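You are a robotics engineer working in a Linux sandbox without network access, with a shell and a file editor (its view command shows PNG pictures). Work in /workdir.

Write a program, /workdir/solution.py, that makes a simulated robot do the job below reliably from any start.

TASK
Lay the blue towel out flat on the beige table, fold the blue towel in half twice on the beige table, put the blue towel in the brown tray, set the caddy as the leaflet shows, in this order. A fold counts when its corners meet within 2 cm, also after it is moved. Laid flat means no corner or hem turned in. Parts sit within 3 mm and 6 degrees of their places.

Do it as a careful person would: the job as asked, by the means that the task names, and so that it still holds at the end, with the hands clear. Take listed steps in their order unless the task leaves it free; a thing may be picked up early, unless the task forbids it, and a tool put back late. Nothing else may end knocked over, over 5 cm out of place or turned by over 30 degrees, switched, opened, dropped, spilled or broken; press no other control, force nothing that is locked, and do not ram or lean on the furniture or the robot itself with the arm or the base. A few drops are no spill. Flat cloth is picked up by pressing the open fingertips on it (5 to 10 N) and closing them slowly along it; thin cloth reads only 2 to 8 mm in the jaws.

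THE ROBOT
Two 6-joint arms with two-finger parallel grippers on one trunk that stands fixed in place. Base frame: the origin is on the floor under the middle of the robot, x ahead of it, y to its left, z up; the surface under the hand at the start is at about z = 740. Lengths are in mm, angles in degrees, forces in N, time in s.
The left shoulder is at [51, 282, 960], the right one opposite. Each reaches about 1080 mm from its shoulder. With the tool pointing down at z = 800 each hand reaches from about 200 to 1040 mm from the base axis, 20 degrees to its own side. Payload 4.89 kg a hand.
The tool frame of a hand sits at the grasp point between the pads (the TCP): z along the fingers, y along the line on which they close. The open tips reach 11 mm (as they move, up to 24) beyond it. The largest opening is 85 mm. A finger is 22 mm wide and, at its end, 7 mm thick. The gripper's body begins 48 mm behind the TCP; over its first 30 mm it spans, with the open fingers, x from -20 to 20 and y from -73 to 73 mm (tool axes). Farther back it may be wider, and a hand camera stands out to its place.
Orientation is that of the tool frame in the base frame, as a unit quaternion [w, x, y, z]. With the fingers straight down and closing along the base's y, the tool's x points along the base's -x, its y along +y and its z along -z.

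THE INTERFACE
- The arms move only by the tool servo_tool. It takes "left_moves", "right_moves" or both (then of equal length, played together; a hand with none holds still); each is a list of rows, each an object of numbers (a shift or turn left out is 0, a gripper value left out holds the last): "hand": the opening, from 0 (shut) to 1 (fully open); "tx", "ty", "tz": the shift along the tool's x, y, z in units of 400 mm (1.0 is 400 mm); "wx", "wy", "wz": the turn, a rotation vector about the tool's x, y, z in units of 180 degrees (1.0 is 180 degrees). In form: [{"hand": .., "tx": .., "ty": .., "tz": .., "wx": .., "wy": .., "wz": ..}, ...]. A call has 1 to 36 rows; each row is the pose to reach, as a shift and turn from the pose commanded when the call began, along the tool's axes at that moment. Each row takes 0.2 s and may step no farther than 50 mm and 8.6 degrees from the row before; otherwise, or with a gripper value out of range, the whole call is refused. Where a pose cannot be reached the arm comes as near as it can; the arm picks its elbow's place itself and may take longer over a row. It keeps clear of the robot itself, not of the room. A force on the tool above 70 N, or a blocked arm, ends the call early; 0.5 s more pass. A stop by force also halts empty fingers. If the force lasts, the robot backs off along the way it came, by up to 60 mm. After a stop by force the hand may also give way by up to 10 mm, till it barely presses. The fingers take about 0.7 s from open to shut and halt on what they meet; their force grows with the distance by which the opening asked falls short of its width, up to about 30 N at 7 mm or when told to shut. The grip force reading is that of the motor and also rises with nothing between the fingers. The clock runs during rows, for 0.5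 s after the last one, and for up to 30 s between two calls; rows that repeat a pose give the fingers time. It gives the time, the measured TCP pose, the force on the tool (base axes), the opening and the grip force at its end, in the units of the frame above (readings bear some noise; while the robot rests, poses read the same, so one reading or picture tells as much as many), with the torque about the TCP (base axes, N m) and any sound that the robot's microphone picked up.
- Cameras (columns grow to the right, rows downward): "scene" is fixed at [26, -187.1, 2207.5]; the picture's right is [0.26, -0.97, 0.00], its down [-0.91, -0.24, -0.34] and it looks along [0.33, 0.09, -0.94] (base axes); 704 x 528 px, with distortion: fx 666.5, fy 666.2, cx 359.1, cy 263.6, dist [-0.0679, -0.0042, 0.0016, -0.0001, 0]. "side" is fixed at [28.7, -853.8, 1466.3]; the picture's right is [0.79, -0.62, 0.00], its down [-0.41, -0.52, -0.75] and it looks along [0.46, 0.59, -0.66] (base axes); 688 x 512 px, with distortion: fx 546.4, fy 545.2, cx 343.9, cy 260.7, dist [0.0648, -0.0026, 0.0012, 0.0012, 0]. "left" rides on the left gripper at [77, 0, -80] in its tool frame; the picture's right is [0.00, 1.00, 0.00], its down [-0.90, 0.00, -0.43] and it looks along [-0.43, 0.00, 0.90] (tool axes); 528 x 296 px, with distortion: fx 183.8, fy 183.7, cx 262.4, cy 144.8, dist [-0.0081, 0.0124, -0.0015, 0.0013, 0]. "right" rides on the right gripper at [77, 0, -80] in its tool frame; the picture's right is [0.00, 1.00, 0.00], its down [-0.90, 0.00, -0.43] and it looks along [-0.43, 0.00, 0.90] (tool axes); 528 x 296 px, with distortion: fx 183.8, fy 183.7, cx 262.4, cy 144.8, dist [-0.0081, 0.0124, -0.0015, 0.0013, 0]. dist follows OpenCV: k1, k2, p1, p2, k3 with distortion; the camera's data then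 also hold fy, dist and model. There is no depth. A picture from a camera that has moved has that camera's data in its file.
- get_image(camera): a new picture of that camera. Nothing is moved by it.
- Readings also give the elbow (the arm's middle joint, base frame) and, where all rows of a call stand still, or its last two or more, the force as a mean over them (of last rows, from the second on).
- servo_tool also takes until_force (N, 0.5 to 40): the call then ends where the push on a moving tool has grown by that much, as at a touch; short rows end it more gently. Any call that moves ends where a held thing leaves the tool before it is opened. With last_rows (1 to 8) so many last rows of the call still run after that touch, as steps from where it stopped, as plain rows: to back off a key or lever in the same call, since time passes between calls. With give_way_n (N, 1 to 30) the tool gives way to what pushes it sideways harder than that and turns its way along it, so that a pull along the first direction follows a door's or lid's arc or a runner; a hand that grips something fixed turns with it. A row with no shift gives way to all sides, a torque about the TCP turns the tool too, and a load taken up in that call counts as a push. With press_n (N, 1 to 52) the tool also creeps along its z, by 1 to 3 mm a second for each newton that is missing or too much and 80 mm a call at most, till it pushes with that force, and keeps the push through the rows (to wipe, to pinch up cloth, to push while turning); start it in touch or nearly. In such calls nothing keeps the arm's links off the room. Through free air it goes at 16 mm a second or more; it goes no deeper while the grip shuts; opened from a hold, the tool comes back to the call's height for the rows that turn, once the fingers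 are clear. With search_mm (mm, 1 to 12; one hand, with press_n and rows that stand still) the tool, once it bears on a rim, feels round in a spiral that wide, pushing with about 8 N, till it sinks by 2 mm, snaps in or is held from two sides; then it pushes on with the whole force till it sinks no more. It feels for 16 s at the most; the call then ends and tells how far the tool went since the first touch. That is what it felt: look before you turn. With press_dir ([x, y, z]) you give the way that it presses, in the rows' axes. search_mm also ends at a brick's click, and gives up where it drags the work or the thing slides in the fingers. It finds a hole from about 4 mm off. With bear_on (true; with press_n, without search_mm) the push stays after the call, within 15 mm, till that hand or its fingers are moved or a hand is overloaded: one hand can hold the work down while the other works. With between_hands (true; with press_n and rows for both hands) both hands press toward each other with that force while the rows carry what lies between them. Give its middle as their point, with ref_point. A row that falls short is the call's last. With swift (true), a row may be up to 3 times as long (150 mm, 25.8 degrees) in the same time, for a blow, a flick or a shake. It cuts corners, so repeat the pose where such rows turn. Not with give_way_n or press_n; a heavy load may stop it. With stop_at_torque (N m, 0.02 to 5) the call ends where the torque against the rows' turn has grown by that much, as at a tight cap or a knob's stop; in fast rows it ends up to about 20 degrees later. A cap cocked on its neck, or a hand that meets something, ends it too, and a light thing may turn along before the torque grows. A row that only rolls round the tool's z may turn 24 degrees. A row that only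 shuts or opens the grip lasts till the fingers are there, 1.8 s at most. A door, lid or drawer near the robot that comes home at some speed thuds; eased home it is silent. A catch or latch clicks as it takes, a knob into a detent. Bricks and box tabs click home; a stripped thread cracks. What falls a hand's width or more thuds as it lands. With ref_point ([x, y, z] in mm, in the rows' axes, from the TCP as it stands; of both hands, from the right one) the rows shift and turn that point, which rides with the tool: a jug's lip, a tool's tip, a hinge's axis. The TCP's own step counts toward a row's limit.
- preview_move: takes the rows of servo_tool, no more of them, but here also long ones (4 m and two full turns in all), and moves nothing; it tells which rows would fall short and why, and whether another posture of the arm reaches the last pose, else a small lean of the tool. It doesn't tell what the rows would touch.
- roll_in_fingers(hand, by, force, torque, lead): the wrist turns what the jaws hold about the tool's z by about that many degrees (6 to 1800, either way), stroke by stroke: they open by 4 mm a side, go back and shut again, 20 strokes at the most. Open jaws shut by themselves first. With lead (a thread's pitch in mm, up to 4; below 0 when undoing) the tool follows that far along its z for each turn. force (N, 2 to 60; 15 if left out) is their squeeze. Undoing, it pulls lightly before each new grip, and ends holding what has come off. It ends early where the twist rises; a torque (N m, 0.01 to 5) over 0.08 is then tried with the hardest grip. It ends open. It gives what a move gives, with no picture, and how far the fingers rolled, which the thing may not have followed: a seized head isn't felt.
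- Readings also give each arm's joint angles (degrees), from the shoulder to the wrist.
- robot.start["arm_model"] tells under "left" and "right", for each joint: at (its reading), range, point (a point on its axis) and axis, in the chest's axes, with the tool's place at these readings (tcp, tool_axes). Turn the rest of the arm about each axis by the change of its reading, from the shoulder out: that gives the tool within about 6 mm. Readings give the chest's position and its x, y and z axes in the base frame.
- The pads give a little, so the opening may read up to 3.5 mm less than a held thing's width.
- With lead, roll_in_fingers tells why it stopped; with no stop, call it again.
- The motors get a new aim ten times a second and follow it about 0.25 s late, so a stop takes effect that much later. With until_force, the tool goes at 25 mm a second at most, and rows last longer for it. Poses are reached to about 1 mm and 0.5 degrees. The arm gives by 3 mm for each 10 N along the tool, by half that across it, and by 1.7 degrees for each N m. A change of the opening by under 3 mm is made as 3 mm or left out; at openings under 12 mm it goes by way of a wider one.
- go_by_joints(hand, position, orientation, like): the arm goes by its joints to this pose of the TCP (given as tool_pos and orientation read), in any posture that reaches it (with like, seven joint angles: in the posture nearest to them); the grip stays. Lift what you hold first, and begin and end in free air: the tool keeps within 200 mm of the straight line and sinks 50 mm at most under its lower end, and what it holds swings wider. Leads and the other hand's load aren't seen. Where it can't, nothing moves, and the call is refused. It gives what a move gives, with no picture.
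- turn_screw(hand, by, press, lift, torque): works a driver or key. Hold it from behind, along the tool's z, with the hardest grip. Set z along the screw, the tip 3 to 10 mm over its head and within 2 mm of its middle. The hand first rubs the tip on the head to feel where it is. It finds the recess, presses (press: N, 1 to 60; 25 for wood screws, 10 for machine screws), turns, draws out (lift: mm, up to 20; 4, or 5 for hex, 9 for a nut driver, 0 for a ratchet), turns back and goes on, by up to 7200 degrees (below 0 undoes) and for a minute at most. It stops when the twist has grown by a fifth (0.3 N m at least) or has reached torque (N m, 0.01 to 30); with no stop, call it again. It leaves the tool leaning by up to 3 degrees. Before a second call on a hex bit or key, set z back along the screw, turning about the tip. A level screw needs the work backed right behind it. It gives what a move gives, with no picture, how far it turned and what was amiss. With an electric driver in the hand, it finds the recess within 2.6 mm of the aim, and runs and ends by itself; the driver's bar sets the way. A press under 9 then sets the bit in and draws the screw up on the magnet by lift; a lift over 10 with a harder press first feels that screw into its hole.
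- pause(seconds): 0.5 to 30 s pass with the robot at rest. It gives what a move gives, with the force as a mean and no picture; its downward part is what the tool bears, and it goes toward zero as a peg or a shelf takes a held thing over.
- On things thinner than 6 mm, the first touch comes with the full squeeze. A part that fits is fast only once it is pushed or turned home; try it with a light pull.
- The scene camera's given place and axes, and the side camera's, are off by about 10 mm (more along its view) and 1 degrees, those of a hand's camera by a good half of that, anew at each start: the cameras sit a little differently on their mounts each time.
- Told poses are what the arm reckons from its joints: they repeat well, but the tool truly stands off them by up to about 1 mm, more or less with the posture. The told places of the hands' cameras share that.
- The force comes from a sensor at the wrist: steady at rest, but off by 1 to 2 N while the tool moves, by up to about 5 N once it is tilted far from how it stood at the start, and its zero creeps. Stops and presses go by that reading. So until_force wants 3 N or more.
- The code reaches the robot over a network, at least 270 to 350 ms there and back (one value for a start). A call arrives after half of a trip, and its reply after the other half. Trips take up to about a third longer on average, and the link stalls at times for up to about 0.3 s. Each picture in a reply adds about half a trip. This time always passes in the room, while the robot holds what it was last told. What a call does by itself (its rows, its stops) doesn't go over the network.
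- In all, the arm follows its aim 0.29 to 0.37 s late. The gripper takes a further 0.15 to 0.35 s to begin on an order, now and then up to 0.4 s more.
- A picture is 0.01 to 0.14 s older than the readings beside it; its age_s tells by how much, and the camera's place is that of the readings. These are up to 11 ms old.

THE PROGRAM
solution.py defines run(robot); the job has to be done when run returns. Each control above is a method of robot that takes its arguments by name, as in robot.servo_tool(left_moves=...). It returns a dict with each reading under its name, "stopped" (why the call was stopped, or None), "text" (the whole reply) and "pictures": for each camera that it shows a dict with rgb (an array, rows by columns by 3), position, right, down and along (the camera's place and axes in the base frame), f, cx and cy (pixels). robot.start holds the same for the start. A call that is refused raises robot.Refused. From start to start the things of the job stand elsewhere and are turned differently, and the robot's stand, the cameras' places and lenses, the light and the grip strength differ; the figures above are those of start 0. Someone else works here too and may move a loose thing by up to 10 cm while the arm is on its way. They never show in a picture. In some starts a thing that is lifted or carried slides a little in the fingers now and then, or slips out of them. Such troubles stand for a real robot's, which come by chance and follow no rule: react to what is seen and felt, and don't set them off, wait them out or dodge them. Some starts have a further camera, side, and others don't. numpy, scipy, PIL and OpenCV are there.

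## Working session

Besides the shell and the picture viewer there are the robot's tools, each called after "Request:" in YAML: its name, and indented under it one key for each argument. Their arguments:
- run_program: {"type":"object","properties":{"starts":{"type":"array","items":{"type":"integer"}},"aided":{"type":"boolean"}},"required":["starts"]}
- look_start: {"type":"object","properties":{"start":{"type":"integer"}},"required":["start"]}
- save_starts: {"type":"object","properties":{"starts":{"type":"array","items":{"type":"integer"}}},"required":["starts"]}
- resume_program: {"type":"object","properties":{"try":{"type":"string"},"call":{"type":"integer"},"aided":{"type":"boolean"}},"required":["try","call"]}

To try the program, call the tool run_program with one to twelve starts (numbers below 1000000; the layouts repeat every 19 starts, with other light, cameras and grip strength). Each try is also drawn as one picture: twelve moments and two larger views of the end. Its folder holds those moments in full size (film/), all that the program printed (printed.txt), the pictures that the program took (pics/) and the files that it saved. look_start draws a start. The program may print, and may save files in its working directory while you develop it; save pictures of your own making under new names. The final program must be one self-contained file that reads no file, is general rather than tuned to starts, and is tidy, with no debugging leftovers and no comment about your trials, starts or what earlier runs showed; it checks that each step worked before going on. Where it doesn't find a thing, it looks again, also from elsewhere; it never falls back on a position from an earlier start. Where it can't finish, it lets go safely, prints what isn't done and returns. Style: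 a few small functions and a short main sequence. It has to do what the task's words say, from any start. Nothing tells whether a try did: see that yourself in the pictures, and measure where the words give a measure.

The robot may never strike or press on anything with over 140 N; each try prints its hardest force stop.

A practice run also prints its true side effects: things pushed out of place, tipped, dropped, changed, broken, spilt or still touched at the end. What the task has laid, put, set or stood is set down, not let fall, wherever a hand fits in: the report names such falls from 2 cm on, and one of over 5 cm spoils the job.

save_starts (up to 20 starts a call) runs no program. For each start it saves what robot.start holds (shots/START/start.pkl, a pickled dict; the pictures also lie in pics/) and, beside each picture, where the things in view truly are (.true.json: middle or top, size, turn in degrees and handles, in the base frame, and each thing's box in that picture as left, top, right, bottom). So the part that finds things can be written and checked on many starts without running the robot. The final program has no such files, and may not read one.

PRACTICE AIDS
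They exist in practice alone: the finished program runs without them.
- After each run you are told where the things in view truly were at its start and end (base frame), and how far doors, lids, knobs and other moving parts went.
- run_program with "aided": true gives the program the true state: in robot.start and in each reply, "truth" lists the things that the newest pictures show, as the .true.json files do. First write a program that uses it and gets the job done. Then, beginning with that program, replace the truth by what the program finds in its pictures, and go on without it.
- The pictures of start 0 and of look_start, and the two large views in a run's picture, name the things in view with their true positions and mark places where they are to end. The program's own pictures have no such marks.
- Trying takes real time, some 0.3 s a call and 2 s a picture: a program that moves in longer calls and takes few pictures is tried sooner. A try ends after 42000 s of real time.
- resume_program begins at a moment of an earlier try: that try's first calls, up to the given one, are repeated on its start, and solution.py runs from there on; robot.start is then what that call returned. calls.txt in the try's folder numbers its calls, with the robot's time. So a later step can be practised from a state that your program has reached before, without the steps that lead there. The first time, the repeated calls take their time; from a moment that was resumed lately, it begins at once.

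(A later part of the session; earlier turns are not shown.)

```bash
cd /workdir; cat src/fold.py src/dev.py exp/big.py exp/r.py exp/states.py
```

```text
# ---------------------------------------------------------------- folding the towel

# For an edge of so many layers: how far in it is pinched, how far from its corner, how far it then reaches beyond
# the fingertips, and how far it lies from its crease once it is turned over on the opposite edge.
Edge = namedtuple("Edge", "layers depth shift flap length")
HEM, STRIP_END, PACKET_END = Edge(1, 41, 28, 37, 139), Edge(2, 48, 47, 50, 224), Edge(4, 48, 58, 60, None)
# The second fold makes the inner layers creep out, so the first one lays its hem this far aside.
CREEP = 12.0
END = {"right": 0, "left": 1}
# A pinched edge on its way from start to end, near the corner that it is to meet; aside leads along the edge.
Turn = namedtuple("Turn", "start end corner way aside")


def pinch_edge(room, hand, corner, inward, aside, edge):
    """Pinch all layers of an edge, with the camera over their corner. Returns where the inner finger has pinned them."""
    shift = aside * edge.shift
    place = pinch(room, hand, corner + shift, inward, heading(aside), edge.depth, edge.layers,
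                  lambda cloth: cloth.corner(corner, (inward, aside)) + shift)
    return place + inward * edge.depth


def leading(hand, place, z, way, lean, width=0):
    """The pose that has the lower fingertip over a place, with the fingers leaning along their way."""
    return fingertip_at(hand, at(place, z), -way * np.sign(lean), width, way * lean)


def swing(hand, turn, z, lean):
    """The poses that carry a pinched edge over a peak, where the cloth hangs straight down to its crease."""
    stride = turn.end - turn.start
    peak = TABLE_Z + size(stride) / 2 + 5
    return [leading(hand, turn.start + stride * run, z + (peak - z) * up, turn.way, 15 + (lean - 15) * run)
            for run, up in ((0.25, 0.5), (0.5, 1), (0.78, 0.55), (1, 0))]


def lay_edges(rig, spots, z, lean):
    """Open the hands at their (place, way) with the lower finger standing still, and draw them off the edge."""
    haul(rig, {hand: [leading(hand, place, z, way, lean)] for hand, (place, way) in spots.items()}, speed=60, hold=1)
    say(rig, "low %d" % lean, spots)
    peek(rig, "low", [*spots][-1])
    rig.move({hand: [leading(hand, place, z, way, lean, w) for w in np.linspace(17, 72 if lean > 0 else 45, 7 if lean > 0 else 4)]
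              for hand, (place, way) in spots.items()}, hold=2)
    peek(rig, "opened", [*spots][-1])
    way_out = ((0, 10), (30, 18), (35, 80)) if lean > 0 else ((42, 30), (50, 90))
    rig.move({hand: [Pose(rig.aim[hand].pos + at(way * run, up)) for run, up in way_out] for hand, (_, way) in spots.items()}, speed=70)


def edge_beyond(view, place, way, band, z):
    """How far beyond a place the towel ends along a way, over a band that runs sideways from that place."""
    steps = np.arange(-55, 55, 0.5)
    lanes = place + steps[:, None, None] * way + np.linspace(0.2, 1, 15)[:, None] * band
    blue = sample(view.masks["blue"], view.pixels(lifted(lanes, z))) > 0.5
    edge = np.median(np.where(blue, steps[:, None], -99).max(0))
    if abs(edge) > 53:
        raise Trouble("the fold is not where it should be")
    return edge


def shortfall(room, hand, turn, edge):
    """Where the lower corner now lies, and by how much the held edge would miss it: twice the fold's excess length."""
    _, _, corner, way, aside = turn
    view, z = room.look(hand), TABLE_Z + 3 * edge.layers
    corner = corner + way * edge_beyond(view, corner, way, aside * 22, z)
    corner = corner - aside * edge_beyond(view, corner, -aside, -way * 20, z)
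    crease = corner - way * edge.length
    if edge is STRIP_END:
        view = room.look_from(OTHER[hand], in_reach(OTHER[hand], crease + aside * 70 - way * 260, 300, 900), 1000)
    excess = edge_beyond(view, crease, -way, aside * 35 * edge.layers, TABLE_Z + 6 * edge.layers)
    print("SHORT", edge.layers, hand, "corner", corner, "end", turn.end, "length %.1f" % (edge.length + excess), corners_now(room.rig))
    return corner, 2 * excess


def turn_over(room, turns, edge, lean, release):
    """Swing the pinched edge over, again and again till its crease lies right, and lay it down."""
    z, back = TABLE_Z + 8 + 12 * edge.layers, dict.fromkeys(turns, [])
    for again in (True, True, True, True, False):
        paths = {hand: swing(hand, turn, z, lean) for hand, turn in turns.items()}
        haul(room.rig, {hand: back[hand] + paths[hand] for hand in turns}, speed=120, hold=1)
        better = {}
        for hand, turn in turns.items():
            corner, gap = shortfall(room, hand, turn, edge)
            drift = turn.aside * ((corner - turn.corner) @ turn.aside) * (edge is STRIP_END)
            better[hand] = turn._replace(corner=corner, end=turn.end + drift + turn.way * np.clip(gap, -50, 50) * (0.45 + 0.22 * edge.layers))
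        if not again or max(size(better[hand].end - turns[hand].end) for hand in turns) < 4.6:
            break
        turns, back = better, {hand: paths[hand][2:0:-1] for hand in turns}
    lay_edges(room.rig, {hand: (turn.end, turn.way) for hand, turn in turns.items()}, TABLE_Z + 8 + 8 * edge.layers, release)


def is_oblong(cloth, width, length):
    """Whether the folded towel has the outline that it has when its corners meet."""
    print("OBLONG?", cloth.box()[1], "%.3f" % cloth.fill(), cloth.corners().reshape(4, 2).round().tolist())
    return np.all(np.abs(cloth.box()[1] - (width, length)) < 40) and cloth.fill() > 0.8


def fold_lengthwise(room, corners, toward):
    """Lay the far hem on the near one with both hands, a little toward one hand's side. Returns the strip's corners."""
    turns = {}
    for hand in HANDS:
        (aside, way), near = sides_from(corners, 1, END[hand]), corners[0, END[hand]]
        start = pinch_edge(room, hand, corners[1, END[hand]], way, aside, HEM)
        turns[hand] = Turn(start, near + aside * (HEM.shift - SIDE[hand] * SIDE[toward] * CREEP) - way * HEM.flap, near, way, aside)
    turn_over(room, turns, HEM, 15, 15)
    strip = see_towel(room, (3 * corners[0] + corners[1]).mean(0) / 4, 1030, 7)
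    room.hem_corner = strip.corners()[0, END[toward]]
    if not is_oblong(strip, TOWEL_WIDTH / 2, TOWEL_LENGTH):
        raise Trouble("the first fold is askew")
    return strip.corners()


def fold_across(room, corners, hand):
    """Lay the strip's other end on the one on this hand's side. Returns the packet's corners."""
    way, aside = sides_from(corners, 0, END[OTHER[hand]])
    slide = -way * np.clip(65 - min(clearance(room, place + aside * 20) for place in corners[:, END[hand]]), 0, 45)
    room.stand_by(OTHER[hand])
    start = pinch_edge(room, hand, corners[0, END[OTHER[hand]]], way, aside, STRIP_END) + slide
    haul(room.rig, {hand: [leading(hand, start, TABLE_Z + 22, way, 15)]})
    corner = corners[0, END[hand]] + slide
    lean = variant("fold2", 15, -35)
    turn_over(room, {hand: Turn(start, corner + aside * STRIP_END.shift - way * STRIP_END.flap, corner, way, aside)}, STRIP_END, lean, lean)
    packet = see_towel(room, corner + aside * TOWEL_WIDTH / 4 - way * TOWEL_LENGTH / 4, 960, 12)
    room.hem_corner = packet.corners()[0, END[hand]]
    if not is_oblong(packet, TOWEL_WIDTH / 2, TOWEL_LENGTH / 2):
        raise Trouble("the second fold is askew")
    return packet.corners()


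def put_in_tray(room, corners, open_end):
    """Lift the packet by its open end, and lay it lengthwise in the tray."""
    rig, corner, (inward, aside) = room.rig, corners[0, open_end], sides_from(corners, 0, open_end)
    room.stand_by("left")
    tray = room.locate("right", TRAY, 0, 1100)
    hand, way = room.nearer_hand(corner, tray + (100, 0, 0)), along(wrap(tray[2], 180))
    room.stand_by(OTHER[hand])
    start, turn = pinch_edge(room, hand, corner, inward, aside, PACKET_END), wrap(heading(-way) - heading(inward))
    aside = along(heading(aside) + turn)
    room.hem_corner = tray[:2] + way * 122 - aside * HEM.length / 2
    end = room.hem_corner + aside * PACKET_END.shift - way * PACKET_END.flap
    haul(rig, {hand: [*(stance(hand, start + inward * run, z) for run, z in ((10, 850), (60, 940), (120, 1010))),
                      stance(hand, end - way * 180, 1010, rig.aim[hand].yaw + turn)]}, hold=2)
    peek(rig, "hung", hand)
    haul(rig, {hand: [stance(hand, end - way * run, z) for run, z in ((175, 955), (140, 925), (35, 845))]}, speed=100)
    lay_edges(rig, {hand: (end, way)}, TABLE_Z + 38, variant("tray", 15, -30))
    packet = see_towel(room, tray[:2] - (20, 0), 1010, 17)
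    room.poses[TRAY] = fit(packet.view, TRAY, tray, TABLE_Z)[:3]
    room.look_from(room.nearer_hand(room.hem_corner), room.hem_corner + (60, 0), 880, 0)
    print("IN TRAY", room.poses[TRAY], max(gap_to(room, TRAY, place) for place in packet.outline))
    if not is_oblong(packet, TOWEL_WIDTH / 2, TOWEL_LENGTH / 2) or max(gap_to(room, TRAY, place) for place in packet.outline) > -7:
        raise Trouble("the towel doesn't lie neatly in the tray")


def fold_and_stow(room, corners):
    hand = room.nearer_hand(*corners[0])
    strip = fold_lengthwise(room, corners, hand)
    put_in_tray(room, fold_across(room, strip, hand), END[hand])


def stow_towel(room):
    """Lay the towel flat, fold it twice and put it in the tray; if a step goes wrong, begin again."""
    for _ in range(ROUNDS):
        corners = lay_flat(room)
        try:
            return fold_and_stow(room, corners)
        except Trouble:
            put_down(room)
    raise Trouble("the towel could not be folded and put in the tray")
ROUNDS = 1


import pickle, sys, time as _time
sys.stdout = open("log.txt", "w", buffering=1)
np.set_printoptions(precision=1, suppress=True)
TRUE = {"mug": "tooth mug", "bud jar": "bud jar", "jar lid": "jar lid", "soap dish": "guest soap dish", "soap": "pink guest soap", "caddy": "basin caddy", "tray": "towel tray"}
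_n = [0]
def truth(rig, name="blue towel"):
    t = rig.state.get("truth")
    if isinstance(t, dict):
        t = t.get("things", t)
    for a in t or []:
        if a["name"] == name:
            return {k: v for k, v in a.items() if k in ("centre", "yaw", "tilt", "foot_top_z", "own_corners", "lies_open")}
def say(rig, tag, hands=HANDS):
    print(tag, "t=%.1f" % rig.state["time"], "stop:", rig.state["stopped"] and rig.state["stopped"][:60], *["| %s %s F %s w %.1f g %.1f" % (h[0], rig.state[h + "_tool_pos"], rig.state[h + "_contact_force"], rig.width(h), rig.state[h + "_grasp_force"]) for h in hands])
_look = Room.look
def _l(self, hand):
    view = _look(self, hand)
    _n[0] += 1
    f = sys._getframe(1)
    while f.f_code.co_name in ("look_from", "overviews", "<listcomp>", "<genexpr>"):
        f = f.f_back
    tag = f.f_code.co_name.replace("_", "")
    st = {k: v for k, v in self.rig.state.items() if k not in ("pictures", "arm_model")}
    pickle.dump({"pics": {hand: self.rig.state["pictures"][hand]}, "state": st, "mount": self.mounts[hand], "zone": self.zone, "table": self.table,
                 "poses": {s.name: (p, self.feet[s]) for s, p in self.poses.items()}}, open("s%03d_%s.pkl" % (_n[0], tag), "wb"))
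    print("LOOK", _n[0], tag, hand, "t=%.1f" % st["time"], *([corners_now(self.rig)] if tag in ("seetowel", "layfromtip", "putintray") else []))
    return view
Room.look = _l
_settle = Rig.settle
def _s(self, goals, pressed):
    why = _settle(self, goals, pressed)
    if why and "force on the tool changed" not in why:
        print("WHY t=%.1f" % self.state["time"], why, {h: (g.pos.round(), round(float(g.yaw)), g.lean.round(), self.position(h), self.state[h + "_joint angles"]) for h, g in goals.items()})
    return why
Rig.settle = _s
_init = Trouble.__init__
def _t(self, *a):
    print("TROUBLE", *a)
    _init(self, *a)
Trouble.__init__ = _t
def corners_now(rig):
    t = truth(rig)
    return t and (" ".join("(%d,%d,%d)" % tuple(c) for c in t.get("own_corners", [])), t.get("lies_open"))
def peek(rig, tag, cam=None):
    cam = cam or ("side" if "side" in rig.robot.start["pictures"] else "scene")
    pic = rig.picture(cam)
    _n[0] += 1
    st = {k: v for k, v in rig.state.items() if k not in ("pictures", "arm_model")}
    pickle.dump({"pics": {cam: pic}, "state": st}, open("s%03d_%s.pkl" % (_n[0], tag), "wb"))
    print("PEEK", _n[0], tag, cam, "t=%.1f" % st["time"], corners_now(rig))
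_rng = np.random.default_rng()
def variant(tag, *choices):
    c = FORCED.get(tag, choices[_rng.integers(len(choices))])
    print("VARIANT", tag, c)
    return c
FORCED = {}


class TimeUp(Exception):
    pass
_see = see_towel
def see_towel(room, place, z, thickness=4):
    if thickness == 4 and room.rig.state["time"] > 1000:
        raise TimeUp
    return _see(room, place, z, thickness)


def towel_round(room):
    try:
        print("ROUND t=%.0f" % room.rig.state["time"])
        fold_and_stow(room, lay_flat(room))
        print("STOWED")
    except Trouble:
        put_down(room)


def run(robot):
    import traceback
    room = Room(robot)
    try:
        survey(room)
        print("SURVEY", room.table, room.zone)
        clear_the_zone(room)
        towel_round(room)
        with contextlib.suppress(Trouble):
            room.stand_by("right")
            room.locate("left", CADDY, 0, 940)
            for shape in PARTS:
                set_part(room, shape)
            print("PARTS DONE t=%.0f" % room.rig.state["time"])
        room.rig.go("left", width=OPEN)
        for _ in range(6):
            towel_round(room)
    except (Trouble, TimeUp):
        pass
    except Exception:
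        print("CRASH", traceback.format_exc())


def run(robot):
    room, t = restore(robot)
    FORCED.update(fold1=-35, fold2=-35, tray=-30)
    with contextlib.suppress(Trouble):
        corners = see_towel(room, room.zone, 1120).corners()
        print("CORNERS", corners.reshape(4, 2).round().tolist())
        fold_and_stow(room, corners)
    global ATTEMPTS
    ATTEMPTS = 2
    with contextlib.suppress(Trouble):
        put_down(room)
        lay_flat(room)


STATES = {306.7: {'mounts': {'right': [5.937097054509427, -2.7638997278136186, -6.357309922448961, -0.5085649456189374, 0.11164159997037958, -0.35844680317093863], 'left': [0.08823558095662042, 7.8008322877500165, -4.121553722002775, 0.17164930883041116, 0.01882655461027431, -0.2770770523104464]}, 'zone': [450.0, -203.66334112123064], 'table': [[270.0, -645.0], [975.0, 445.0]], 'poses': {'tray': ([467.83188025163486, -580.9180711937968, 0.1954006497202272], 740.0), 'caddy': ([588.2977412846017, 164.18028489683581, 90.08795855019592], 740.0), 'mug': ([517.9953882113872, 372.74391859282787, 37.71040728246862], 740.0), 'bud jar': ([435.9, 315.4, -50.33230774729576], 740.0), 'jar lid': ([332.25765579635976, 219.49405682023666, -1.8689372237262205], 740.0), 'soap dish': ([369.8242964041322, 380.24517051476386, 87.67344340319279], 740.0), 'soap': ([434.9902406842696, 202.4461634717995, -86.43322564492883], 740.0)}}, 304.8: {'mounts': {'right': [3.9347108761368386, 1.6341105669606202, -2.9842271549155632, -0.309957040333185, 0.05829392522196189, -0.5611557269402115], 'left': [1.055118406329402, -0.626429535908122, -0.22788410371079731, -0.3721783274782102, -0.008813847276629486, 0.045306221906999136]}, 'zone': [500.0, 296.98435667995085], 'table': [[320.0, -410.0], [1035.0, 945.0]], 'poses': {'tray': ([518.2127807241287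, -80.2956946198367, 0.25887276009090954], 740.0), 'caddy': ([638.8110829203458, 664.6728065699996, 89.93369781543099], 740.0), 'mug': ([532.4168454296864, 774.5668027604065, 23.66478116149115], 740.0), 'bud jar': ([475.4, 877.2, 5.7585857727741825], 740.0), 'jar lid': ([500.0, 658.0, -8.8242829504279], 740.0), 'soap dish': ([392.29811861795355, 666.5908755420335, 1.457887717461901], 740.0), 'soap': ([431.11761564469333, 783.6947184703882, -39.95844475249814], 740.0)}}, 373.6: {'mounts': {'right': [-4.243726013625277, 6.1028196969464945, 3.3145316792138995, -0.154402173960405, -0.12730518965372306, 0.17012026439501304], 'left': [-4.713054298616426, 4.113420931154609, 11.924930230938863, 0.13683266292804974, -0.045789068967649726, -0.5366430233226935]}, 'zone': [437.78836234458834, -302.5318688105243], 'table': [[220.0, -825.0], [950.0, 345.0]], 'poses': {'tray': ([418.92886238064654, -678.9130584136836, 0.1250678020107756], 740.0), 'caddy': ([538.899967675461, 64.61413165912644, 89.91385117935008], 740.0), 'mug': ([427.30711104040154, 99.33158526278025, 2.0385903513558787], 740.0), 'bud jar': ([365.6, 269.4, -75.27442043670632], 740.0), 'jar lid': ([306.43002476909334, 189.384600843609, 1.7481011552298327], 740.0), 'soap dish': ([473.49419262062435, 269.2332034729923, -82.18616607901407], 740.0), 'soap': ([325.5, 70.2, -5.9450001460114095], 740.0)}}, 240.4: {'mounts': {'right': [-3.0603451792335816, 0.8893649072702497, 2.5754416867760828, -0.9601145186203772, -0.292887832528387, -0.0036979511601654604], 'left': [3.41031692488107, 9.282173372858038, -0.5769348219799486, 0.23113516163126221, 0.43790933756163636, 0.1779206167922117]}, 'zone': [500.0, -102.92530369121376], 'table': [[320.0, -655.0], [1030.0, 545.0]], 'poses': {'tray': ([519.21432226872, -479.762545083436, 0.02680229808338197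], 740.0), 'caddy': ([638.4104435808853, 265.0063260662369, 89.82733048236776], 740.0), 'mug': ([435.4, 334.8, -67.30763266495104], 740.0), 'bud jar': ([351.56812248054973, 281.09697703847, 4.641284165509333], 740.0), 'jar lid': ([526.8880141101474, 319.514119684644, -0.7617540249120225], 740.0), 'soap dish': ([511.4346490728063, 426.5397702687641, 25.89632661049123], 740.0), 'soap': ([395.8, 455.7, -90.25414854599674], 740.0)}}, 391.4: {'mounts': {'right': [-3.6664534839499145, 3.3875999146842783, -16.49182218398046, 0.17097535725062368, 0.7785330527922677, -0.18208571191314016], 'left': [-1.2091597542754662, 1.504077455690668, 4.279225851305539, 0.5631891287093962, 0.031186882953021505, -0.36343827446419164]}, 'zone': [750.0, -153.2555726803205], 'table': [[570.0, -815.0], [1280.0, 495.0]], 'poses': {'tray': ([768.6227639447301, -531.0578517785052, 0.0829396915811742], 740.0), 'caddy': ([889.0369241200838, 215.39812830554627, 89.93498025682813], 740.0), 'mug': ([769.8, 419.8, -3.835862383093442], 740.0), 'bud jar': ([666.6009164831894, 362.6032423504461, 89.78758461316289], 740.0), 'jar lid': ([756.9316037696319, 322.11068728439346, 89.32339861395764], 740.0), 'soap dish': ([626.0545289119412, 260.0458382467746, -21.726949930369983], 740.0), 'soap': ([740.0, 219.6, -57.73950074992085], 740.0)}}, 383.5: {'mounts': {'right': [5.937097054509427, -2.7638997278136186, -6.357309922448961, -0.5085649456189374, 0.11164159997037958, -0.35844680317093863], 'left': [0.08823558095662042, 7.8008322877500165, -4.121553722002775, 0.17164930883041116, 0.01882655461027431, -0.2770770523104464]}, 'zone': [450.0, -203.66334112123064], 'table': [[270.0, -645.0], [975.0, 445.0]], 'poses': {'tray': ([467.83188025163486, -580.9180711937968, 0.1954006497202272], 740.0), 'caddy': ([588.2977412846017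, 164.18028489683581, 90.08795855019592], 740.0), 'mug': ([517.9953882113872, 372.74391859282787, 37.71040728246862], 740.0), 'bud jar': ([435.9, 315.4, -50.33230774729576], 740.0), 'jar lid': ([332.25765579635976, 219.49405682023666, -1.8689372237262205], 740.0), 'soap dish': ([369.8242964041322, 380.24517051476386, 87.67344340319279], 740.0), 'soap': ([434.9902406842696, 202.4461634717995, -86.43322564492883], 740.0)}}, 319.1: {'mounts': {'right': [-3.0603451792335816, 0.8893649072702497, 2.5754416867760828, -0.9601145186203772, -0.292887832528387, -0.0036979511601654604], 'left': [3.41031692488107, 9.282173372858038, -0.5769348219799486, 0.23113516163126221, 0.43790933756163636, 0.1779206167922117]}, 'zone': [500.0, -102.92530369121376], 'table': [[320.0, -655.0], [1030.0, 545.0]], 'poses': {'tray': ([519.21432226872, -479.762545083436, 0.02680229808338197], 740.0), 'caddy': ([638.4104435808853, 265.0063260662369, 89.82733048236776], 740.0), 'mug': ([435.4, 334.8, -67.30763266495104], 740.0), 'bud jar': ([351.56812248054973, 281.09697703847, 4.641284165509333], 740.0), 'jar lid': ([526.8880141101474, 319.514119684644, -0.7617540249120225], 740.0), 'soap dish': ([511.4346490728063, 426.5397702687641, 25.89632661049123], 740.0), 'soap': ([395.8, 455.7, -90.25414854599674], 740.0)}}}

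def restore(robot):
    room = Room(robot)
    t = min(STATES, key=lambda t: abs(t - robot.start["time"]))
    d = STATES[t]
    room.mounts = {h: np.array(m) for h, m in d["mounts"].items()}
    room.zone, room.table = np.array(d["zone"]), np.array(d["table"])
    for shape in (CADDY, TRAY, *PARTS):
        room.poses[shape], room.feet[shape] = np.array(d["poses"][shape.name][0]), d["poses"][shape.name][1]
    return room, t
```

```bash
cd /workdir; cat src/parts.py; cat lg.sh tl.sh show.py lab.py labc.py mkresume.py
```

```text
# ---------------------------------------------------------------- the caddy's parts

# span: what the jaws close on; tips: the fingertips' height above the foot; turn: the hand's yaw from the part's
# length; side: how far to the hand's left the part's middle lies; play: how much wider the jaws open.
Grip = namedtuple("Grip", "span tips turn side play")
GRIPS = {MUG: Grip(56, 48, 0, 0, 20), JAR: Grip(48, 34, 0, 0, 20), LID: Grip(15, 15, 0, 0, 20),
         DISH: Grip(4, 13, 0, 27, 20), SOAP: Grip(73, 13, 90, 0, 12)}
SEAT_DEPTH = 10.0


def hand_place(shape, pose, yaw):
    return pose[:2] - across(along(yaw)) * GRIPS[shape].side


def hand_height(shape, foot):
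    return foot + GRIPS[shape].tips + tip_reach(GRIPS[shape].span)


def relief(room, without):
    """A chart of the table's left side, and how high things stand at and close around its places."""
    chart = Chart(room.post("left"), 600, 3.0)
    heights = np.full(chart.grid.shape[:2], TABLE_Z)
    for shape in {CADDY, *PARTS} - {without}:
        outline = cv2.convexHull(chart.cell(footprint(room, shape))[:, ::-1].round().astype(np.int32))
        heights = np.maximum(heights, cv2.fillConvexPoly(np.zeros_like(heights), outline, room.feet[shape] + shape.height))
    return chart, ndimage.grey_dilation(heights, 5)


def hand_points(shape, play):
    """The underside of fingers and knuckles, from the foot of the part between them."""
    grip = GRIPS[shape]
    jaw = (grip.span + play) / 2
    return np.concatenate([lifted(np.mgrid[-x:x:5j, -y:y:15j].reshape(2, -1).T - (0, grip.side), z)
                           for x, y, z in ((11, jaw + 8, grip.tips), (20, jaw + 33, grip.tips + 25))])


def best_yaw(room, shape, wish):
    """A yaw that suits the part, leaves the fingers room and is near the wished one."""
    pose, (chart, heights) = room.poses[shape], relief(room, shape)
    yaws = np.arange(-90, 91, 15) if shape.round else wrap(pose[2] + GRIPS[shape].turn + np.array([0, 180]))

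    def cost(yaw):
        points = posed(hand_points(shape, GRIPS[shape].play), at(pose, yaw), room.feet[shape])
        return np.sum(chart.read(heights, points) > points[:, 2]) + abs(yaw - wish) / 100
    return min((yaw for yaw in yaws if abs(yaw) <= 120), key=cost)


def pick(room, shape, wish):
    """Take a part with the left hand."""
    rig, grip = room.rig, GRIPS[shape]
    for _ in range(5):
        yaw = best_yaw(room, shape, wish)
        pose, foot = room.locate("left", shape, yaw, room.feet[shape] + shape.height + 80), room.feet[shape]
        yaw = best_yaw(room, shape, yaw)
        place = hand_place(shape, pose, yaw)
        rig.go("left", at(place, foot + shape.height + 32), yaw, np.zeros(2), grip.span + grip.play, hold=1)
        if is_gone(room.look("left"), shape, pose, foot):
            continue
        if not rig.go("left", at(place, hand_height(shape, foot)), until_force=6):
            rig.go("left", width=grip.span + 4, jaw_speed=50)
            rig.go("left", width=max(grip.span - 12, 0))
            say(rig, "grip " + shape.name, ["left"])
            if holds(rig, shape):
                return
            rig.go("left", width=grip.span + grip.play)
        say(rig, "nogrip %.1f" % hand_height(shape, foot), ["left"])
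        rig.go("left", at(place, foot + shape.height + 80))
    raise Trouble(f"the {shape.name} could not be gripped")


def holds(rig, shape):
    return max(GRIPS[shape].span - 6, 1.5) < rig.width("left") < GRIPS[shape].span + 4


def low_way(room, shape, start, end):
    """The way between two poses (x, y, yaw) that keeps a part lowest, as poses and heights of its foot."""
    chart, heights = relief(room, shape)
    body = lifted(posed(shape.points, (0, 0, GRIPS[shape].turn), 0)[:, :2], 0)
    bulk, ways = np.r_[body, body / 2, hand_points(shape, 0)], []
    for shift in itertools.product(range(-120, 121, 30), repeat=2):
        via = (start + end) / 2 + at(shift, 0)
        over_table = np.all(via[:2] > room.table[0] + 50) and np.all(via[:2] < (room.poses[CADDY][0] + 30, room.table[1, 1] - 50))
        if not any(shift) or over_table and via[1] > min(start[1], end[1]) and 330 < distance("left", via) < 880:
            poses = np.r_[np.linspace(start, via, 12, endpoint=False), np.linspace(via, end, 13)]
            points = np.array([posed(bulk, pose, 0) for pose in poses])
            feet = ndimage.maximum_filter1d((chart.read(heights, points) - points[..., 2]).max(1), 3) + 10
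            ways.append((np.sum((feet - TABLE_Z) ** 2) * (size((via - start)[:2]) + size((end - via)[:2])), poses, feet))
    return min(ways, key=lambda way: way[0])[1:]


def carry(room, shape, target, yaw):
    """Bring the held part over its target. Returns whether it arrived there in the hand."""
    rig = room.rig
    poses, feet = low_way(room, shape, held_pose(rig, shape), at(target, yaw))
    path = [Pose(at(hand_place(shape, pose, pose[2]), hand_height(shape, foot)), pose[2]) for pose, foot in zip(poses, feet)]
    print("CARRY", shape.name, poses[12], (feet - TABLE_Z).round())
    return not rig.move({"left": path}, speed=120, hold=1) and holds(rig, shape)


def held_pose(rig, shape):
    """Where the part in the left hand is, and the hand's yaw."""
    aim = rig.aim["left"]
    return at(aim.pos[:2] + across(along(aim.yaw)) * GRIPS[shape].side, aim.yaw)


def lower(room, shape, foot):
    """Lower the held part till it touches. Returns by how much its foot then stands above this height."""
    rig = room.rig
    rest = at(rig.aim["left"].pos, hand_height(shape, foot))
    rig.go("left", at(rest, min(rest[2] + 24, rig.aim["left"].pos[2])), speed=120)
    rig.go("left", rest - UP * 6, speed=20, until_force=4)
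    say(rig, "down %.1f" % (rig.position("left")[2] - rest[2]), ["left"])
    return rig.position("left")[2] - rest[2]


def insert(room, shape, foot):
    """Lower the held part into its seat, and feel for that if it stops on the rim. Returns whether it is in."""
    rig, gap = room.rig, lower(room, shape, foot)
    if 3.5 < gap < SEAT_DEPTH + 4 and shape is not SOAP:
        rig.go("left", hold=2, press_n=8, search_mm=5)
        gap = rig.position("left")[2] - hand_height(shape, foot)
        say(rig, "sought %.1f" % gap, ["left"])
        print(rig.state["text"].split("\n")[0][:300])
    return abs(gap) < 3.5


def release(room, shape, pose, foot):
    rig = room.rig
    rig.go("left", width=min(GRIPS[shape].span + 12, OPEN), jaw_speed=60, hold=1)
    rig.go("left", at(rig.aim["left"].pos, max(foot + shape.height + 80, rig.aim["left"].pos[2])), speed=150)
    room.poses[shape], room.feet[shape] = pose, foot


def set_down(room, shape, pose, yaw):
    """Stand the held part on the table; if it has left the hand, note where that was."""
    if holds(room.rig, shape) and carry(room, shape, pose, yaw):
        lower(room, shape, TABLE_Z)
    release(room, shape, at(held_pose(room.rig, shape), pose[2]), TABLE_Z)


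def zone_border(room, shape):
    """The least y at which a part is out of the way of the towel and of the hands that work on it."""
    return room.zone[1] + (355 if shape.height > 40 else 325)


def parking_place(room, shape):
    """The roomiest spot of bare table beyond the towel's zone that the left arm reaches well."""
    view = next(room.overviews("left"))
    chart = Chart(room.post("left"), 400, 5.0)
    bare = view.plan(view.masks["beige"], chart, TABLE_Z) > 0.5
    x, y = np.moveaxis(chart.grid, -1, 0)
    gaps = ndimage.distance_transform_edt(bare | (y < zone_border(room, shape) - 20)) * chart.step
    reach = np.linalg.norm(chart.grid - ARM_BASE["left"], axis=-1)
    fits = (y > zone_border(room, shape) + 10 + shape.length / 2) & (x < footprint(room, CADDY)[:, 0].max()) & (reach > 310) & (reach < 850)
    merit = np.where(fits, np.minimum(gaps, 75) - np.linalg.norm(chart.grid - room.poses[shape][:2], axis=-1) / 100, 0)
    if merit.max() < shape.length / 2:
        raise Trouble(f"there is no room to put the {shape.name} aside")
    return chart.place(np.unravel_index(merit.argmax(), merit.shape))


def clear_the_zone(room):
    """Put the parts that stand in the towel's way aside."""
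    for shape in PARTS * 3:
        if footprint(room, shape)[:, 1].min() < zone_border(room, shape):
            place = parking_place(room, shape)
            pick(room, shape, 0)
            set_down(room, shape, at(place, room.poses[shape][2]), room.rig.aim["left"].yaw)


def seat(room, shape):
    """Where the leaflet puts a part: its pose, the height of its foot, and the yaw of the hand that sets it."""
    caddy, floor = room.poses[CADDY], TABLE_Z + CADDY.height - SEAT_DEPTH
    yaw = wrap(caddy[2])
    offset = {MUG: MUG_SEAT, JAR: JAR_SEAT, LID: JAR_SEAT, DISH: DISH_SEAT, SOAP: DISH_SEAT}[shape]
    foot = floor + {LID: JAR.height - 7, SOAP: 12}.get(shape, 0)
    return at(caddy[:2] + along(yaw) * offset, yaw - 90), foot, yaw - 90 * (shape is DISH)


def caddy_stands(room):
    """Whether the caddy's long sides are still where they were last seen."""
    view, old = room.look("left"), room.poses[CADDY]
    new = fit(view, CADDY, old, TABLE_Z)
    print("HOVER", new[:3] - old, agreement(view, CADDY, new, TABLE_Z))
    return agreement(view, CADDY, new, TABLE_Z) > 0.2 and abs((new[:2] - old[:2]) @ across(along(old[2]))) < 3 and abs(new[2] - old[2]) < 2


def is_seated(room, shape):
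    """Look at the caddy, and tell whether the part sits in its place."""
    room.locate("left", CADDY, 0, 940)
    target, foot, _ = seat(room, shape)
    view = room.look_from("left", target, 940, 0)
    if shape is LID:
        print("SET lid", np.mean(view.masks["brown"][covered(view, LID, target, foot) > 0]))
        return np.mean(view.masks["brown"][covered(view, LID, target, foot) > 0]) > 0.8
    pose = spot([view], shape, target, 20, foot)
    print("SET", shape.name, "off", pose is not None and (pose - target).round(1), spot.share, "target", target.round(1), truth(room.rig, TRUE[shape.name]), truth(room.rig, TRUE["caddy"]))
    return pose is not None and size((pose - target)[:2]) < 3 and (shape.round or abs(pose[2] - target[2]) < 5)


def set_part(room, shape):
    """Put a part in its place in the caddy; if it doesn't go in, stand it back and take it anew."""
    for _ in range(6):
        target, foot, yaw = seat(room, shape)
        pick(room, shape, yaw)
        origin, origin_yaw = room.poses[shape], room.rig.aim["left"].yaw
        if carry(room, shape, target, yaw) and caddy_stands(room) and insert(room, shape, foot):
            release(room, shape, target, foot)
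        else:
            set_down(room, shape, origin, origin_yaw)
        if is_seated(room, shape):
            room.poses[shape], room.feet[shape], _ = seat(room, shape)
            return
    raise Trouble(f"the {shape.name} could not be set in its place")
#!/bin/bash
# lg.sh RUNGLOB REGEX
for d in /workdir/runs/$1; do echo "== ${d##*/}"; grep -E "$2" $d/log.txt | sed -E 's/stop: stopped in row[^|]*/S /; s/stop: None//; s/\.0([],])/\1/g' | cut -c1-${3:-170}; done
#!/bin/bash
./lg.sh "$1" "${2:-seetowel|FLAT|HEM|TIP|TRAIL|^shut|^again|^taut|WHY|TROUBLE|OBLONG|IN TRAY|nogrip|taut (side|scene)}" 300 | sed -E 's/np.float64//g; s/array//g; s/Tip\(place=//g; s/inward=//g; s/share=//g; s/ +/ /g; s/\(\[/[/g; s/\]\)/]/g; s/(\.[0-9][0-9])[0-9]+/\1/g; s/ F \[[^]]*\]//g' | cut -c1-${3:-170}
import sys,glob,pickle,cv2,numpy as np
# usage: show.py RUNGLOB cam1,cam2 [n1,n2..|tag1,tag2|-] cols width
runs=sorted(r for g in sys.argv[1].split(',') for r in glob.glob(f'/workdir/runs/{g}'))
cams=sys.argv[2].split(',')
sel=sys.argv[3].split(',') if len(sys.argv)>3 and sys.argv[3]!='-' else None
cols=int(sys.argv[4]) if len(sys.argv)>4 else 2
W=int(sys.argv[5]) if len(sys.argv)>5 else 528
ims=[]
for run in runs:
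  for f in sorted(glob.glob(run+'/s[0-9]*.pkl')):
    name=f.split('/')[-1][:-4]; n=int(name[1:4])
    if sel and str(n) not in sel and name[5:] not in sel: continue
    d=pickle.load(open(f,'rb'))
    for c in cams:
        if c in d['pics']:
            im=d['pics'][c]['rgb'][:,:,::-1].copy()
            im=cv2.resize(im,(W,int(im.shape[0]*W/im.shape[1])),interpolation=cv2.INTER_AREA if W<im.shape[1] else cv2.INTER_CUBIC)
            cv2.putText(im,run.split('start')[-1]+' '+name+' '+c,(4,14),0,0.5,(0,255,255),1); ims.append(im)
rows=[]
for k in range(0,len(ims),cols):
    r=ims[k:k+cols]; H=max(i.shape[0] for i in r)
    r=[np.pad(i,((0,H-i.shape[0]),(0,0),(0,0))) for i in r]
    r=np.hstack(r); rows.append(np.pad(r,((0,0),(0,W*cols-r.shape[1]),(0,0))))
cv2.imwrite('/workdir/v/a.png',np.vstack(rows))
import pickle,glob,sys,json,time
exec(open('/workdir/src/base.py').read()); exec(open('/workdir/src/view.py').read()); exec(open('/workdir/src/shapes.py').read())
TR=pickle.load(open('/workdir/truth.pkl','rb'))
def snaps(run,tag=None):
    out=[]
    for f in sorted(glob.glob(f'/workdir/runs/{run}/s[0-9]*.pkl')):
        if tag is None or f.split('/')[-1][5:-4] in tag.split(','): out.append(pickle.load(open(f,'rb')))
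    return out
def views(run,tag,cam): return [View(s["pics"][cam],s["state"][cam+"_gripper_width"] if cam in HANDS else None).mounted(s.get("mount",np.zeros(6))) for s in snaps(run,tag) if cam in s['pics']]
def tile(ims,cols,name='a'):
    H=max(i.shape[0] for i in ims); W=max(i.shape[1] for i in ims)
    ims=[i if i.ndim==3 else np.dstack([i]*3) for i in ims]
    ims=[np.pad(i,((0,H-i.shape[0]),(0,W-i.shape[1]),(0,0))) for i in ims]
    while len(ims)%cols: ims.append(np.zeros_like(ims[0]))
    cv2.imwrite(f'/workdir/v/{name}.png',np.vstack([np.hstack(ims[k:k+cols]) for k in range(0,len(ims),cols)])[:,:,::-1])
S9=[1,4,5,8,9,12,14,15,16,18]
np.set_printoptions(precision=2,suppress=True,linewidth=200)
COL={'beige':(200,180,120),'white':(255,255,255),'teal':(0,200,150),'brown':(130,60,0),'pink':(255,100,200),'blue':(0,60,255)}
def painted(v):
    o=np.zeros_like(v.rgb)
    for n,c in COL.items(): o[v.masks[n]]=c
    return o

NM={'mug':('tooth mug',MUG),'jar':('bud jar',JAR),'lid':('jar lid',LID),'dish':('guest soap dish',DISH),'soap':('pink guest soap',SOAP),'caddy':('basin caddy',CADDY),'tray':('towel tray',TRAY)}
def true_pose(k,tag):
    t=TR[k][NM[tag][0]]; return np.array([*t['centre'][:2],t['yaw']+(90 if tag in('dish','soap','tray') else 0)])
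def snap(run,n):
    s=pickle.load(open(glob.glob(f'/workdir/runs/{run}/s%03d_*.pkl'%n)[0],'rb')); cam=list(s['pics'])[0]
    v=View(s["pics"][cam],s["state"][cam+"_gripper_width"] if cam in HANDS else None).mounted(s.get('mount',np.zeros(6))); v.s=s; return v
from lab import *
import types
for f in ('room','parts','cloth'): exec(open('/workdir/src/%s.py'%f).read())
def cloth_of(run,n,z=744):
    v=snap(run,n); room=types.SimpleNamespace(zone=v.s['zone'],table=v.s['table']); c=Cloth(room,v,z)
    t=v.s['state'].get('truth'); t=t.get('things',t) if isinstance(t,dict) else t
    c.truth=next((a for a in t or [] if a['name']=='blue towel'),None)
    return c
def plan_rgb(c,zoom=2,pad=15):
    im=np.dstack([c.view.plan(c.view.rgb[...,k].astype(np.float32),c.chart,c.z) for k in range(3)])
    lo=np.maximum(c.chart.cell(c.points.min(0)).astype(int)-pad,0); hi=c.chart.cell(c.points.max(0)).astype(int)+pad
    im=im[lo[0]:hi[0],lo[1]:hi[1]]; im=np.clip(im*200/np.percentile(im,90),0,255).astype(np.uint8)
    im=cv2.resize(im,None,fx=zoom,fy=zoom,interpolation=cv2.INTER_CUBIC)
    def px(p): q=(c.chart.cell(p)-lo+0.5)*zoom; return (int(q[1]),int(q[0]))
    return im,px
# mkresume.py RUN:TIME ... -> exp/states.py with the room's knowledge at these moments
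import sys,glob,pickle,numpy as np
out={}
for a in sys.argv[1:]:
    run,t=a.split(':'); t=float(t); d={'mounts':{}}
    for f in sorted(glob.glob(f'runs/{run}/s[0-9]*.pkl')):
        s=pickle.load(open(f,'rb'))
        if s['state']['time']>t+0.05: break
        if 'mount' in s:
            d['mounts'][list(s['pics'])[0]]=s['mount'].tolist()
            if s['zone'] is not None: d.update(zone=s['zone'].tolist(),table=s['table'].tolist(),poses={k:(np.asarray(p).tolist(),float(z)) for k,(p,z) in s['poses'].items()})
    out[t]=d
open('exp/states.py','w').write('\n\nSTATES = %r\n'%out+'''
def restore(robot):
    room = Room(robot)
    t = min(STATES, key=lambda t: abs(t - robot.start["time"]))
    d = STATES[t]
    room.mounts = {h: np.array(m) for h, m in d["mounts"].items()}
    room.zone, room.table = np.array(d["zone"]), np.array(d["table"])
    for shape in (CADDY, TRAY, *PARTS):
        room.poses[shape], room.feet[shape] = np.array(d["poses"][shape.name][0]), d["poses"][shape.name][1]
    return room, t
''')
```

```bash
cd /workdir; cp -r src src_ctx6; ls runs | tail -14; ./tl.sh '027_start38' 'SURVEY|ROUND|STOWED|seetowel|FLAT|HEM|TIP|TRAIL|^shut|^again|^taut|WHY|TROUBLE|OBLONG|IN TRAY|SHORT|VARIANT|PARTS' 230
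```

```text
025_start23
026_start23
027_start38
027_start39
027_start41
027_start42
027_start43
027_start45
027_start46
027_start49
027_start50
027_start52
027_start53
027_start56
== 027_start38
SURVEY [[ 270. -423.9]
ROUND t=142
LOOK 26 seetowel right t=148.0 ('(437,-120,743) (548,-200,743) (568,41,744) (404,-145,784)', 0.31)
FLAT? [225.5 242.2] 0.31 [ 58. 11. 171. 7.] [(0.37), (0.35), (0.39), (0.42), (0.31), (0.33)]
TIP [570. , 39.1], [-0.1, -1. ], (0.31)) 4
shut t=165.0 | r [567.5, 7.4, 777.5] w 4.0 g 7.4
again t=171.2 | r [567.4, 7.3, 778.8] w 4.0 g 8.0
TRAILING [ 330. , -128.9], [ 0.3, -1. ], (0.20)) 289.56
shut t=196.0 | l [339, -155.4, 780.3] w 4.8 g 30.5
taut 543 t=206.1 S | l [450.1, 118.3, 1059.5] w 4.4 g 31.2 | r [449.4, -424.2, 1060] w 4.0 g 7.0
LOOK 34 seetowel right t=222.6 ('(308,120,752) (551,38,748) (354,-343,743) (449,-165,743)', 0.46)
FLAT? [262.5 432.9] 0.45 [185. 2. 75. 8.] [(0.32), (0.27), (0.22)]
HEM [ 354. , -340.9], [0.4, 0.9], (0.32)) [550. , 41.1], [-0.9, -0.5], (0.27)) 429 0.97 True
HEM [ 354. , -340.9], [0.4, 0.9], (0.32)) [308. , 125.1], [ 0.5, -0.9], (0.22)) 468 0.6 True
shut t=236.1 | l [521.3, 20, 777.7] w 6.4 g 19.5
shut t=252.7 | r [370.4, -311.8, 779.8] w 4.4 g 9.1
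again t=254.3 | r [370.4, -311.8, 779.8] w 3.6 g 30.6
taut 418 t=261.7 S | l [450.5, 56.1, 1059.9] w 3.6 g 10.3 | r [450.1, -362, 1059.4] w 3.2 g 30.8
LOOK 40 seetowel right t=278.5 ('(298,58,743) (569,62,753) (584,-386,743) (318,-398,743)', 1.0)
FLAT? [285.8 462.3] 1.02 [12. 10. 9. 7.] [(0.32), (0.35), (0.31), (0.33)]
shut t=292.6 | l [542.7, 35.4, 777.8] w 4.4 g 30.9
shut t=306.8 | r [559.8, -354, 777.4] w 4.4 g 31.3
SHORT 1 left corner [301.7 55. ] end [333. 20.5] length 137.0 ('(303,57,743) (340,30,788) (360,-408,763) (311,-399,743)', 0.5)
SHORT 1 right corner [ 307.6 -397.8] end [ 351.1 -382. ] length 140.5 ('(303,57,743) (340,30,787) (360,-408,763) (311,-399,743)', 0.5)
LOOK 49 seetowel right t=328.4 ('(303,57,743) (290,45,746) (312,-406,754) (311,-398,743)', 0.51)
OBLONG? [145.1 477.1] 0.92 [[311, -412], [289, 56], [447, -404], [431, 68]]
shut t=341.5 | r [337.4, 26.8, 779.3] w 5.6 g 20.8
VARIANT fold2 15
SHORT 2 right corner [ 305.2 -373.6] end [ 353.5 -313.5] length 239.0 ('(314,-307,787) (305,-312,799) (305,-369,753) (304,-362,743)', 0.26)
WHY t=357.6 the right arm fell short {'right': ([ 350., -334., 795.], 5, [ 1., -15.], [339.4, -48. , 890.3], [42.4, 11.6, 0, 115.3, 117, 101.4, 38.9]}
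TROUBLE the right arm fell short
PARTS DONE t=569
ROUND t=571
LOOK 86 seetowel right t=577.4 ('(357,-397,754) (363,-417,759) (352,27,743) (376,56,747)', 0.51)
FLAT? [142.8 486.1] 0.52 [18. 35. 13. 14.] [(0.32), (0.31), (0.34), (0.3)]
TIP peel [378. , 57.1], [ 0.4, -0.9], (0.29)) 2
shut t=594.1 | r [396.7, 22, 780.3] w 6.4 g 5.5
again t=595.7 | r [396.4, 22, 781.3] w 4.8 g 25.4
TRAILING [ 456. , -168.9], [-0.4, -0.9], (0.32)) 245.15
shut t=620.4 | l [443.3, -195.7, 777.4] w 6.8 g 15.0
taut 520 t=631.2 S | l [450.1, 106.8, 1059.5] w 3.6 g 31.0 | r [450.7, -413.1, 1060.3] w 4.4 g 24.0
LOOK 94 seetowel right t=647.0 ('(510,7,747) (336,109,746) (577,-268,743) (327,-373,743)', 0.61)
FLAT? [268.9 486. ] 0.61 [ 16. 20. 107. 121.] [(0.41), (0.36), (0.32), (0.29), (0.31)]
HEM [ 326. , -372.9], [0.5, 0.9], (0.35)) [508. , 9.1], [-0.9, -0.4], (0.29)) 423 0.52 True
HEM [ 326. , -372.9], [0.5, 0.9], (0.35)) [304. , 89.1], [ 0.9, -0.4], (0.30)) 463 0.91 True
HEM [ 576. , -264.9], [-0.9, 0.3], (0.31)) [304. , 89.1], [ 0.9, -0.4], (0.30)) 446 0.54 True
shut t=660.6 | l [340.2, 75.7, 779.7] w 6.8 g 15.9
WHY t=668.5 the right arm fell short {'right': ([ 337., -361., 749.], -31, [2., 3.], [ 337. , -361.2, 762.8], [-19.1, 5.6, 0, 159.8, 166, 87.1, 11.4]}
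shut t=673.0 | r [348, -345.6, 777.3] w 4.0 g 30.9
taut 494 t=682.0 S | l [450.8, 94.4, 1060.3] w 6.8 g 15.6 | r [449.5, -399.7, 1059.8] w 4.4 g 30.6
LOOK 100 seetowel right t=697.8 ('(513,20,745) (335,124,744) (568,-257,743) (319,-351,746)', 0.59)
FLAT? [260.3 486. ] 0.59 [ 14. 30. 105. 117.] [(0.39), (0.3), (0.29), (0.34)]
TIP [336. , 123.1], [-0.1, -1. ], (0.33)) 3
shut t=710.5 | r [332.7, 88.6, 780.5] w 5.6 g 20.1
TRAILING [ 394. , -184.9], [ 0.6, -0.8], (0.35)) 222.37
shut t=739.5 | l [412.3, -206.7, 781] w 3.2 g 6.6
again t=741.3 | l [412.6, -207.7, 781.3] w 2.3 g 30.9
taut 534 t=751.5 S | l [450.8, 113.7, 1061] w 2.0 g 31.4 | r [449.6, -420, 1059.9] w 6.0 g 20.4
LOOK 108 seetowel right t=768.0 ('(416,-262,743) (347,-378,743) (587,0,743) (332,104,749)', 0.57)
FLAT? [279. 453.3] 0.57 [189. 7. 88. 15.] [(0.35), (0.42), (0.3), (0.31)]
HEM [ 346. , -376.9], [0., 1.], (0.35)) [584. , -0.9], [-0.9, -0.4], (0.30)) 445 0.95 True
shut t=782.0 | l [556.4, -15.3, 777.5] w 4.0 g 30.6
shut t=794.6 | r [356.5, -345, 779.9] w 4.8 g 30.8
taut 403 t=801.7 S | l [449.3, 48.3, 1059.6] w 4.0 g 31.0 | r [450.2, -354.3, 1060.3] w 4.8 g 31.0
LOOK 114 seetowel right t=818.8 ('(314,-384,746) (585,-380,743) (585,61,743) (317,70,752)', 1.0)
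FLAT? [287.1 461.3] 1.02 [10. 15. 9. 21.] [(0.3), (0.36), (0.37), (0.31)]
shut t=832.8 | l [556.1, 35.2, 777] w 4.4 g 30.6
shut t=845.8 | r [554.9, -351.9, 779.1] w 4.8 g 18.7
SHORT 1 left corner [315.3 67.5] end [349. 32.4] length 139.5 ('(312,-382,747) (353,-388,766) (352,56,768) (319,69,752)', 0.5)
SHORT 1 right corner [ 308.7 -381. ] end [ 349.1 -369. ] length 137.0 ('(312,-382,747) (353,-388,766) (352,56,768) (319,69,752)', 0.5)
LOOK 123 seetowel right t=866.8 ('(308,-382,744) (313,-391,763) (305,52,752) (318,67,747)', 0.51)
OBLONG? [142. 474.] 0.94 [[308, -399], [307, 67], [440, -399], [446, 73]]
shut t=879.2 | r [352.9, 35.5, 780.2] w 6.8 g 22.6
VARIANT fold2 15
SHORT 2 right corner [ 304.4 -360.1] end [ 354.7 -303.4] length 235.0 ('(302,-344,744) (307,-353,762) (312,-313,808) (327,-289,771)', 0.25)
WHY t=895.4 the right arm fell short {'right': ([ 351., -317., 795.], 3, [ 0., -15.], [352.9, -36.7, 886.6], [42.1, 14.2, 0, 112.5, 116.3, 101, 40.6]}
TROUBLE the right arm fell short
ROUND t=917
LOOK 128 seetowel right t=920.3 ('(357,39,743) (333,10,743) (363,-417,770) (362,-326,757)', 0.49)
FLAT? [146.7 480.8] 0.50 [ 10. 30. 138. 34.] [(0.31), (0.38), (0.3), (0.33)]
TIP peel [334. , 9.1], [ 0.9, -0.5], (0.33)) 3
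shut t=932.7 | r [369.1, -6.5, 781.6] w 2.9 g 31.3
TRAILING [ 440. , -164.9], [-0.5, -0.9], (0.31)) 244.90
shut t=961.8 | l [425.1, -192.2, 780] w 2.9 g 8.2
again t=963.8 | l [425.6, -193.6, 780.6] w 2.3 g 30.8
taut 524 t=973.8 S | l [449.9, 108.8, 1059.5] w 2.3 g 31.6 | r [450.1, -415.1, 1060.3] w 2.9 g 31.0
LOOK 136 seetowel right t=990.2 ('(338,-385,747) (585,-268,743) (342,99,765) (374,-14,743)', 0.53)
FLAT? [277.2 465.1] 0.53 [ 4. 178. 22. 97.] [(0.3), (0.33), (0.32), (0.27)]
HEM [ 338. , -384.9], [0.5, 0.9], (0.30)) [466. , 37.1], [-0.8, -0.6], (0.32)) 441 0.73 True
HEM [ 582. , -268.9], [-0.9, 0.4], (0.32)) [334. , 107.1], [ 0.6, -0.8], (0.27)) 450 0.84 True
shut t=1003.9 | l [363.6, 76.4, 782.5] w 3.2 g 30.2
shut t=1016.8 | r [553.7, -251.1, 777.8] w 4.0 g 30.8
taut 381 t=1023.6 S | l [449.7, 38, 1060.5] w 2.9 g 30.8 | r [449.5, -343.1, 1059.7] w 4.0 g 31.1
```

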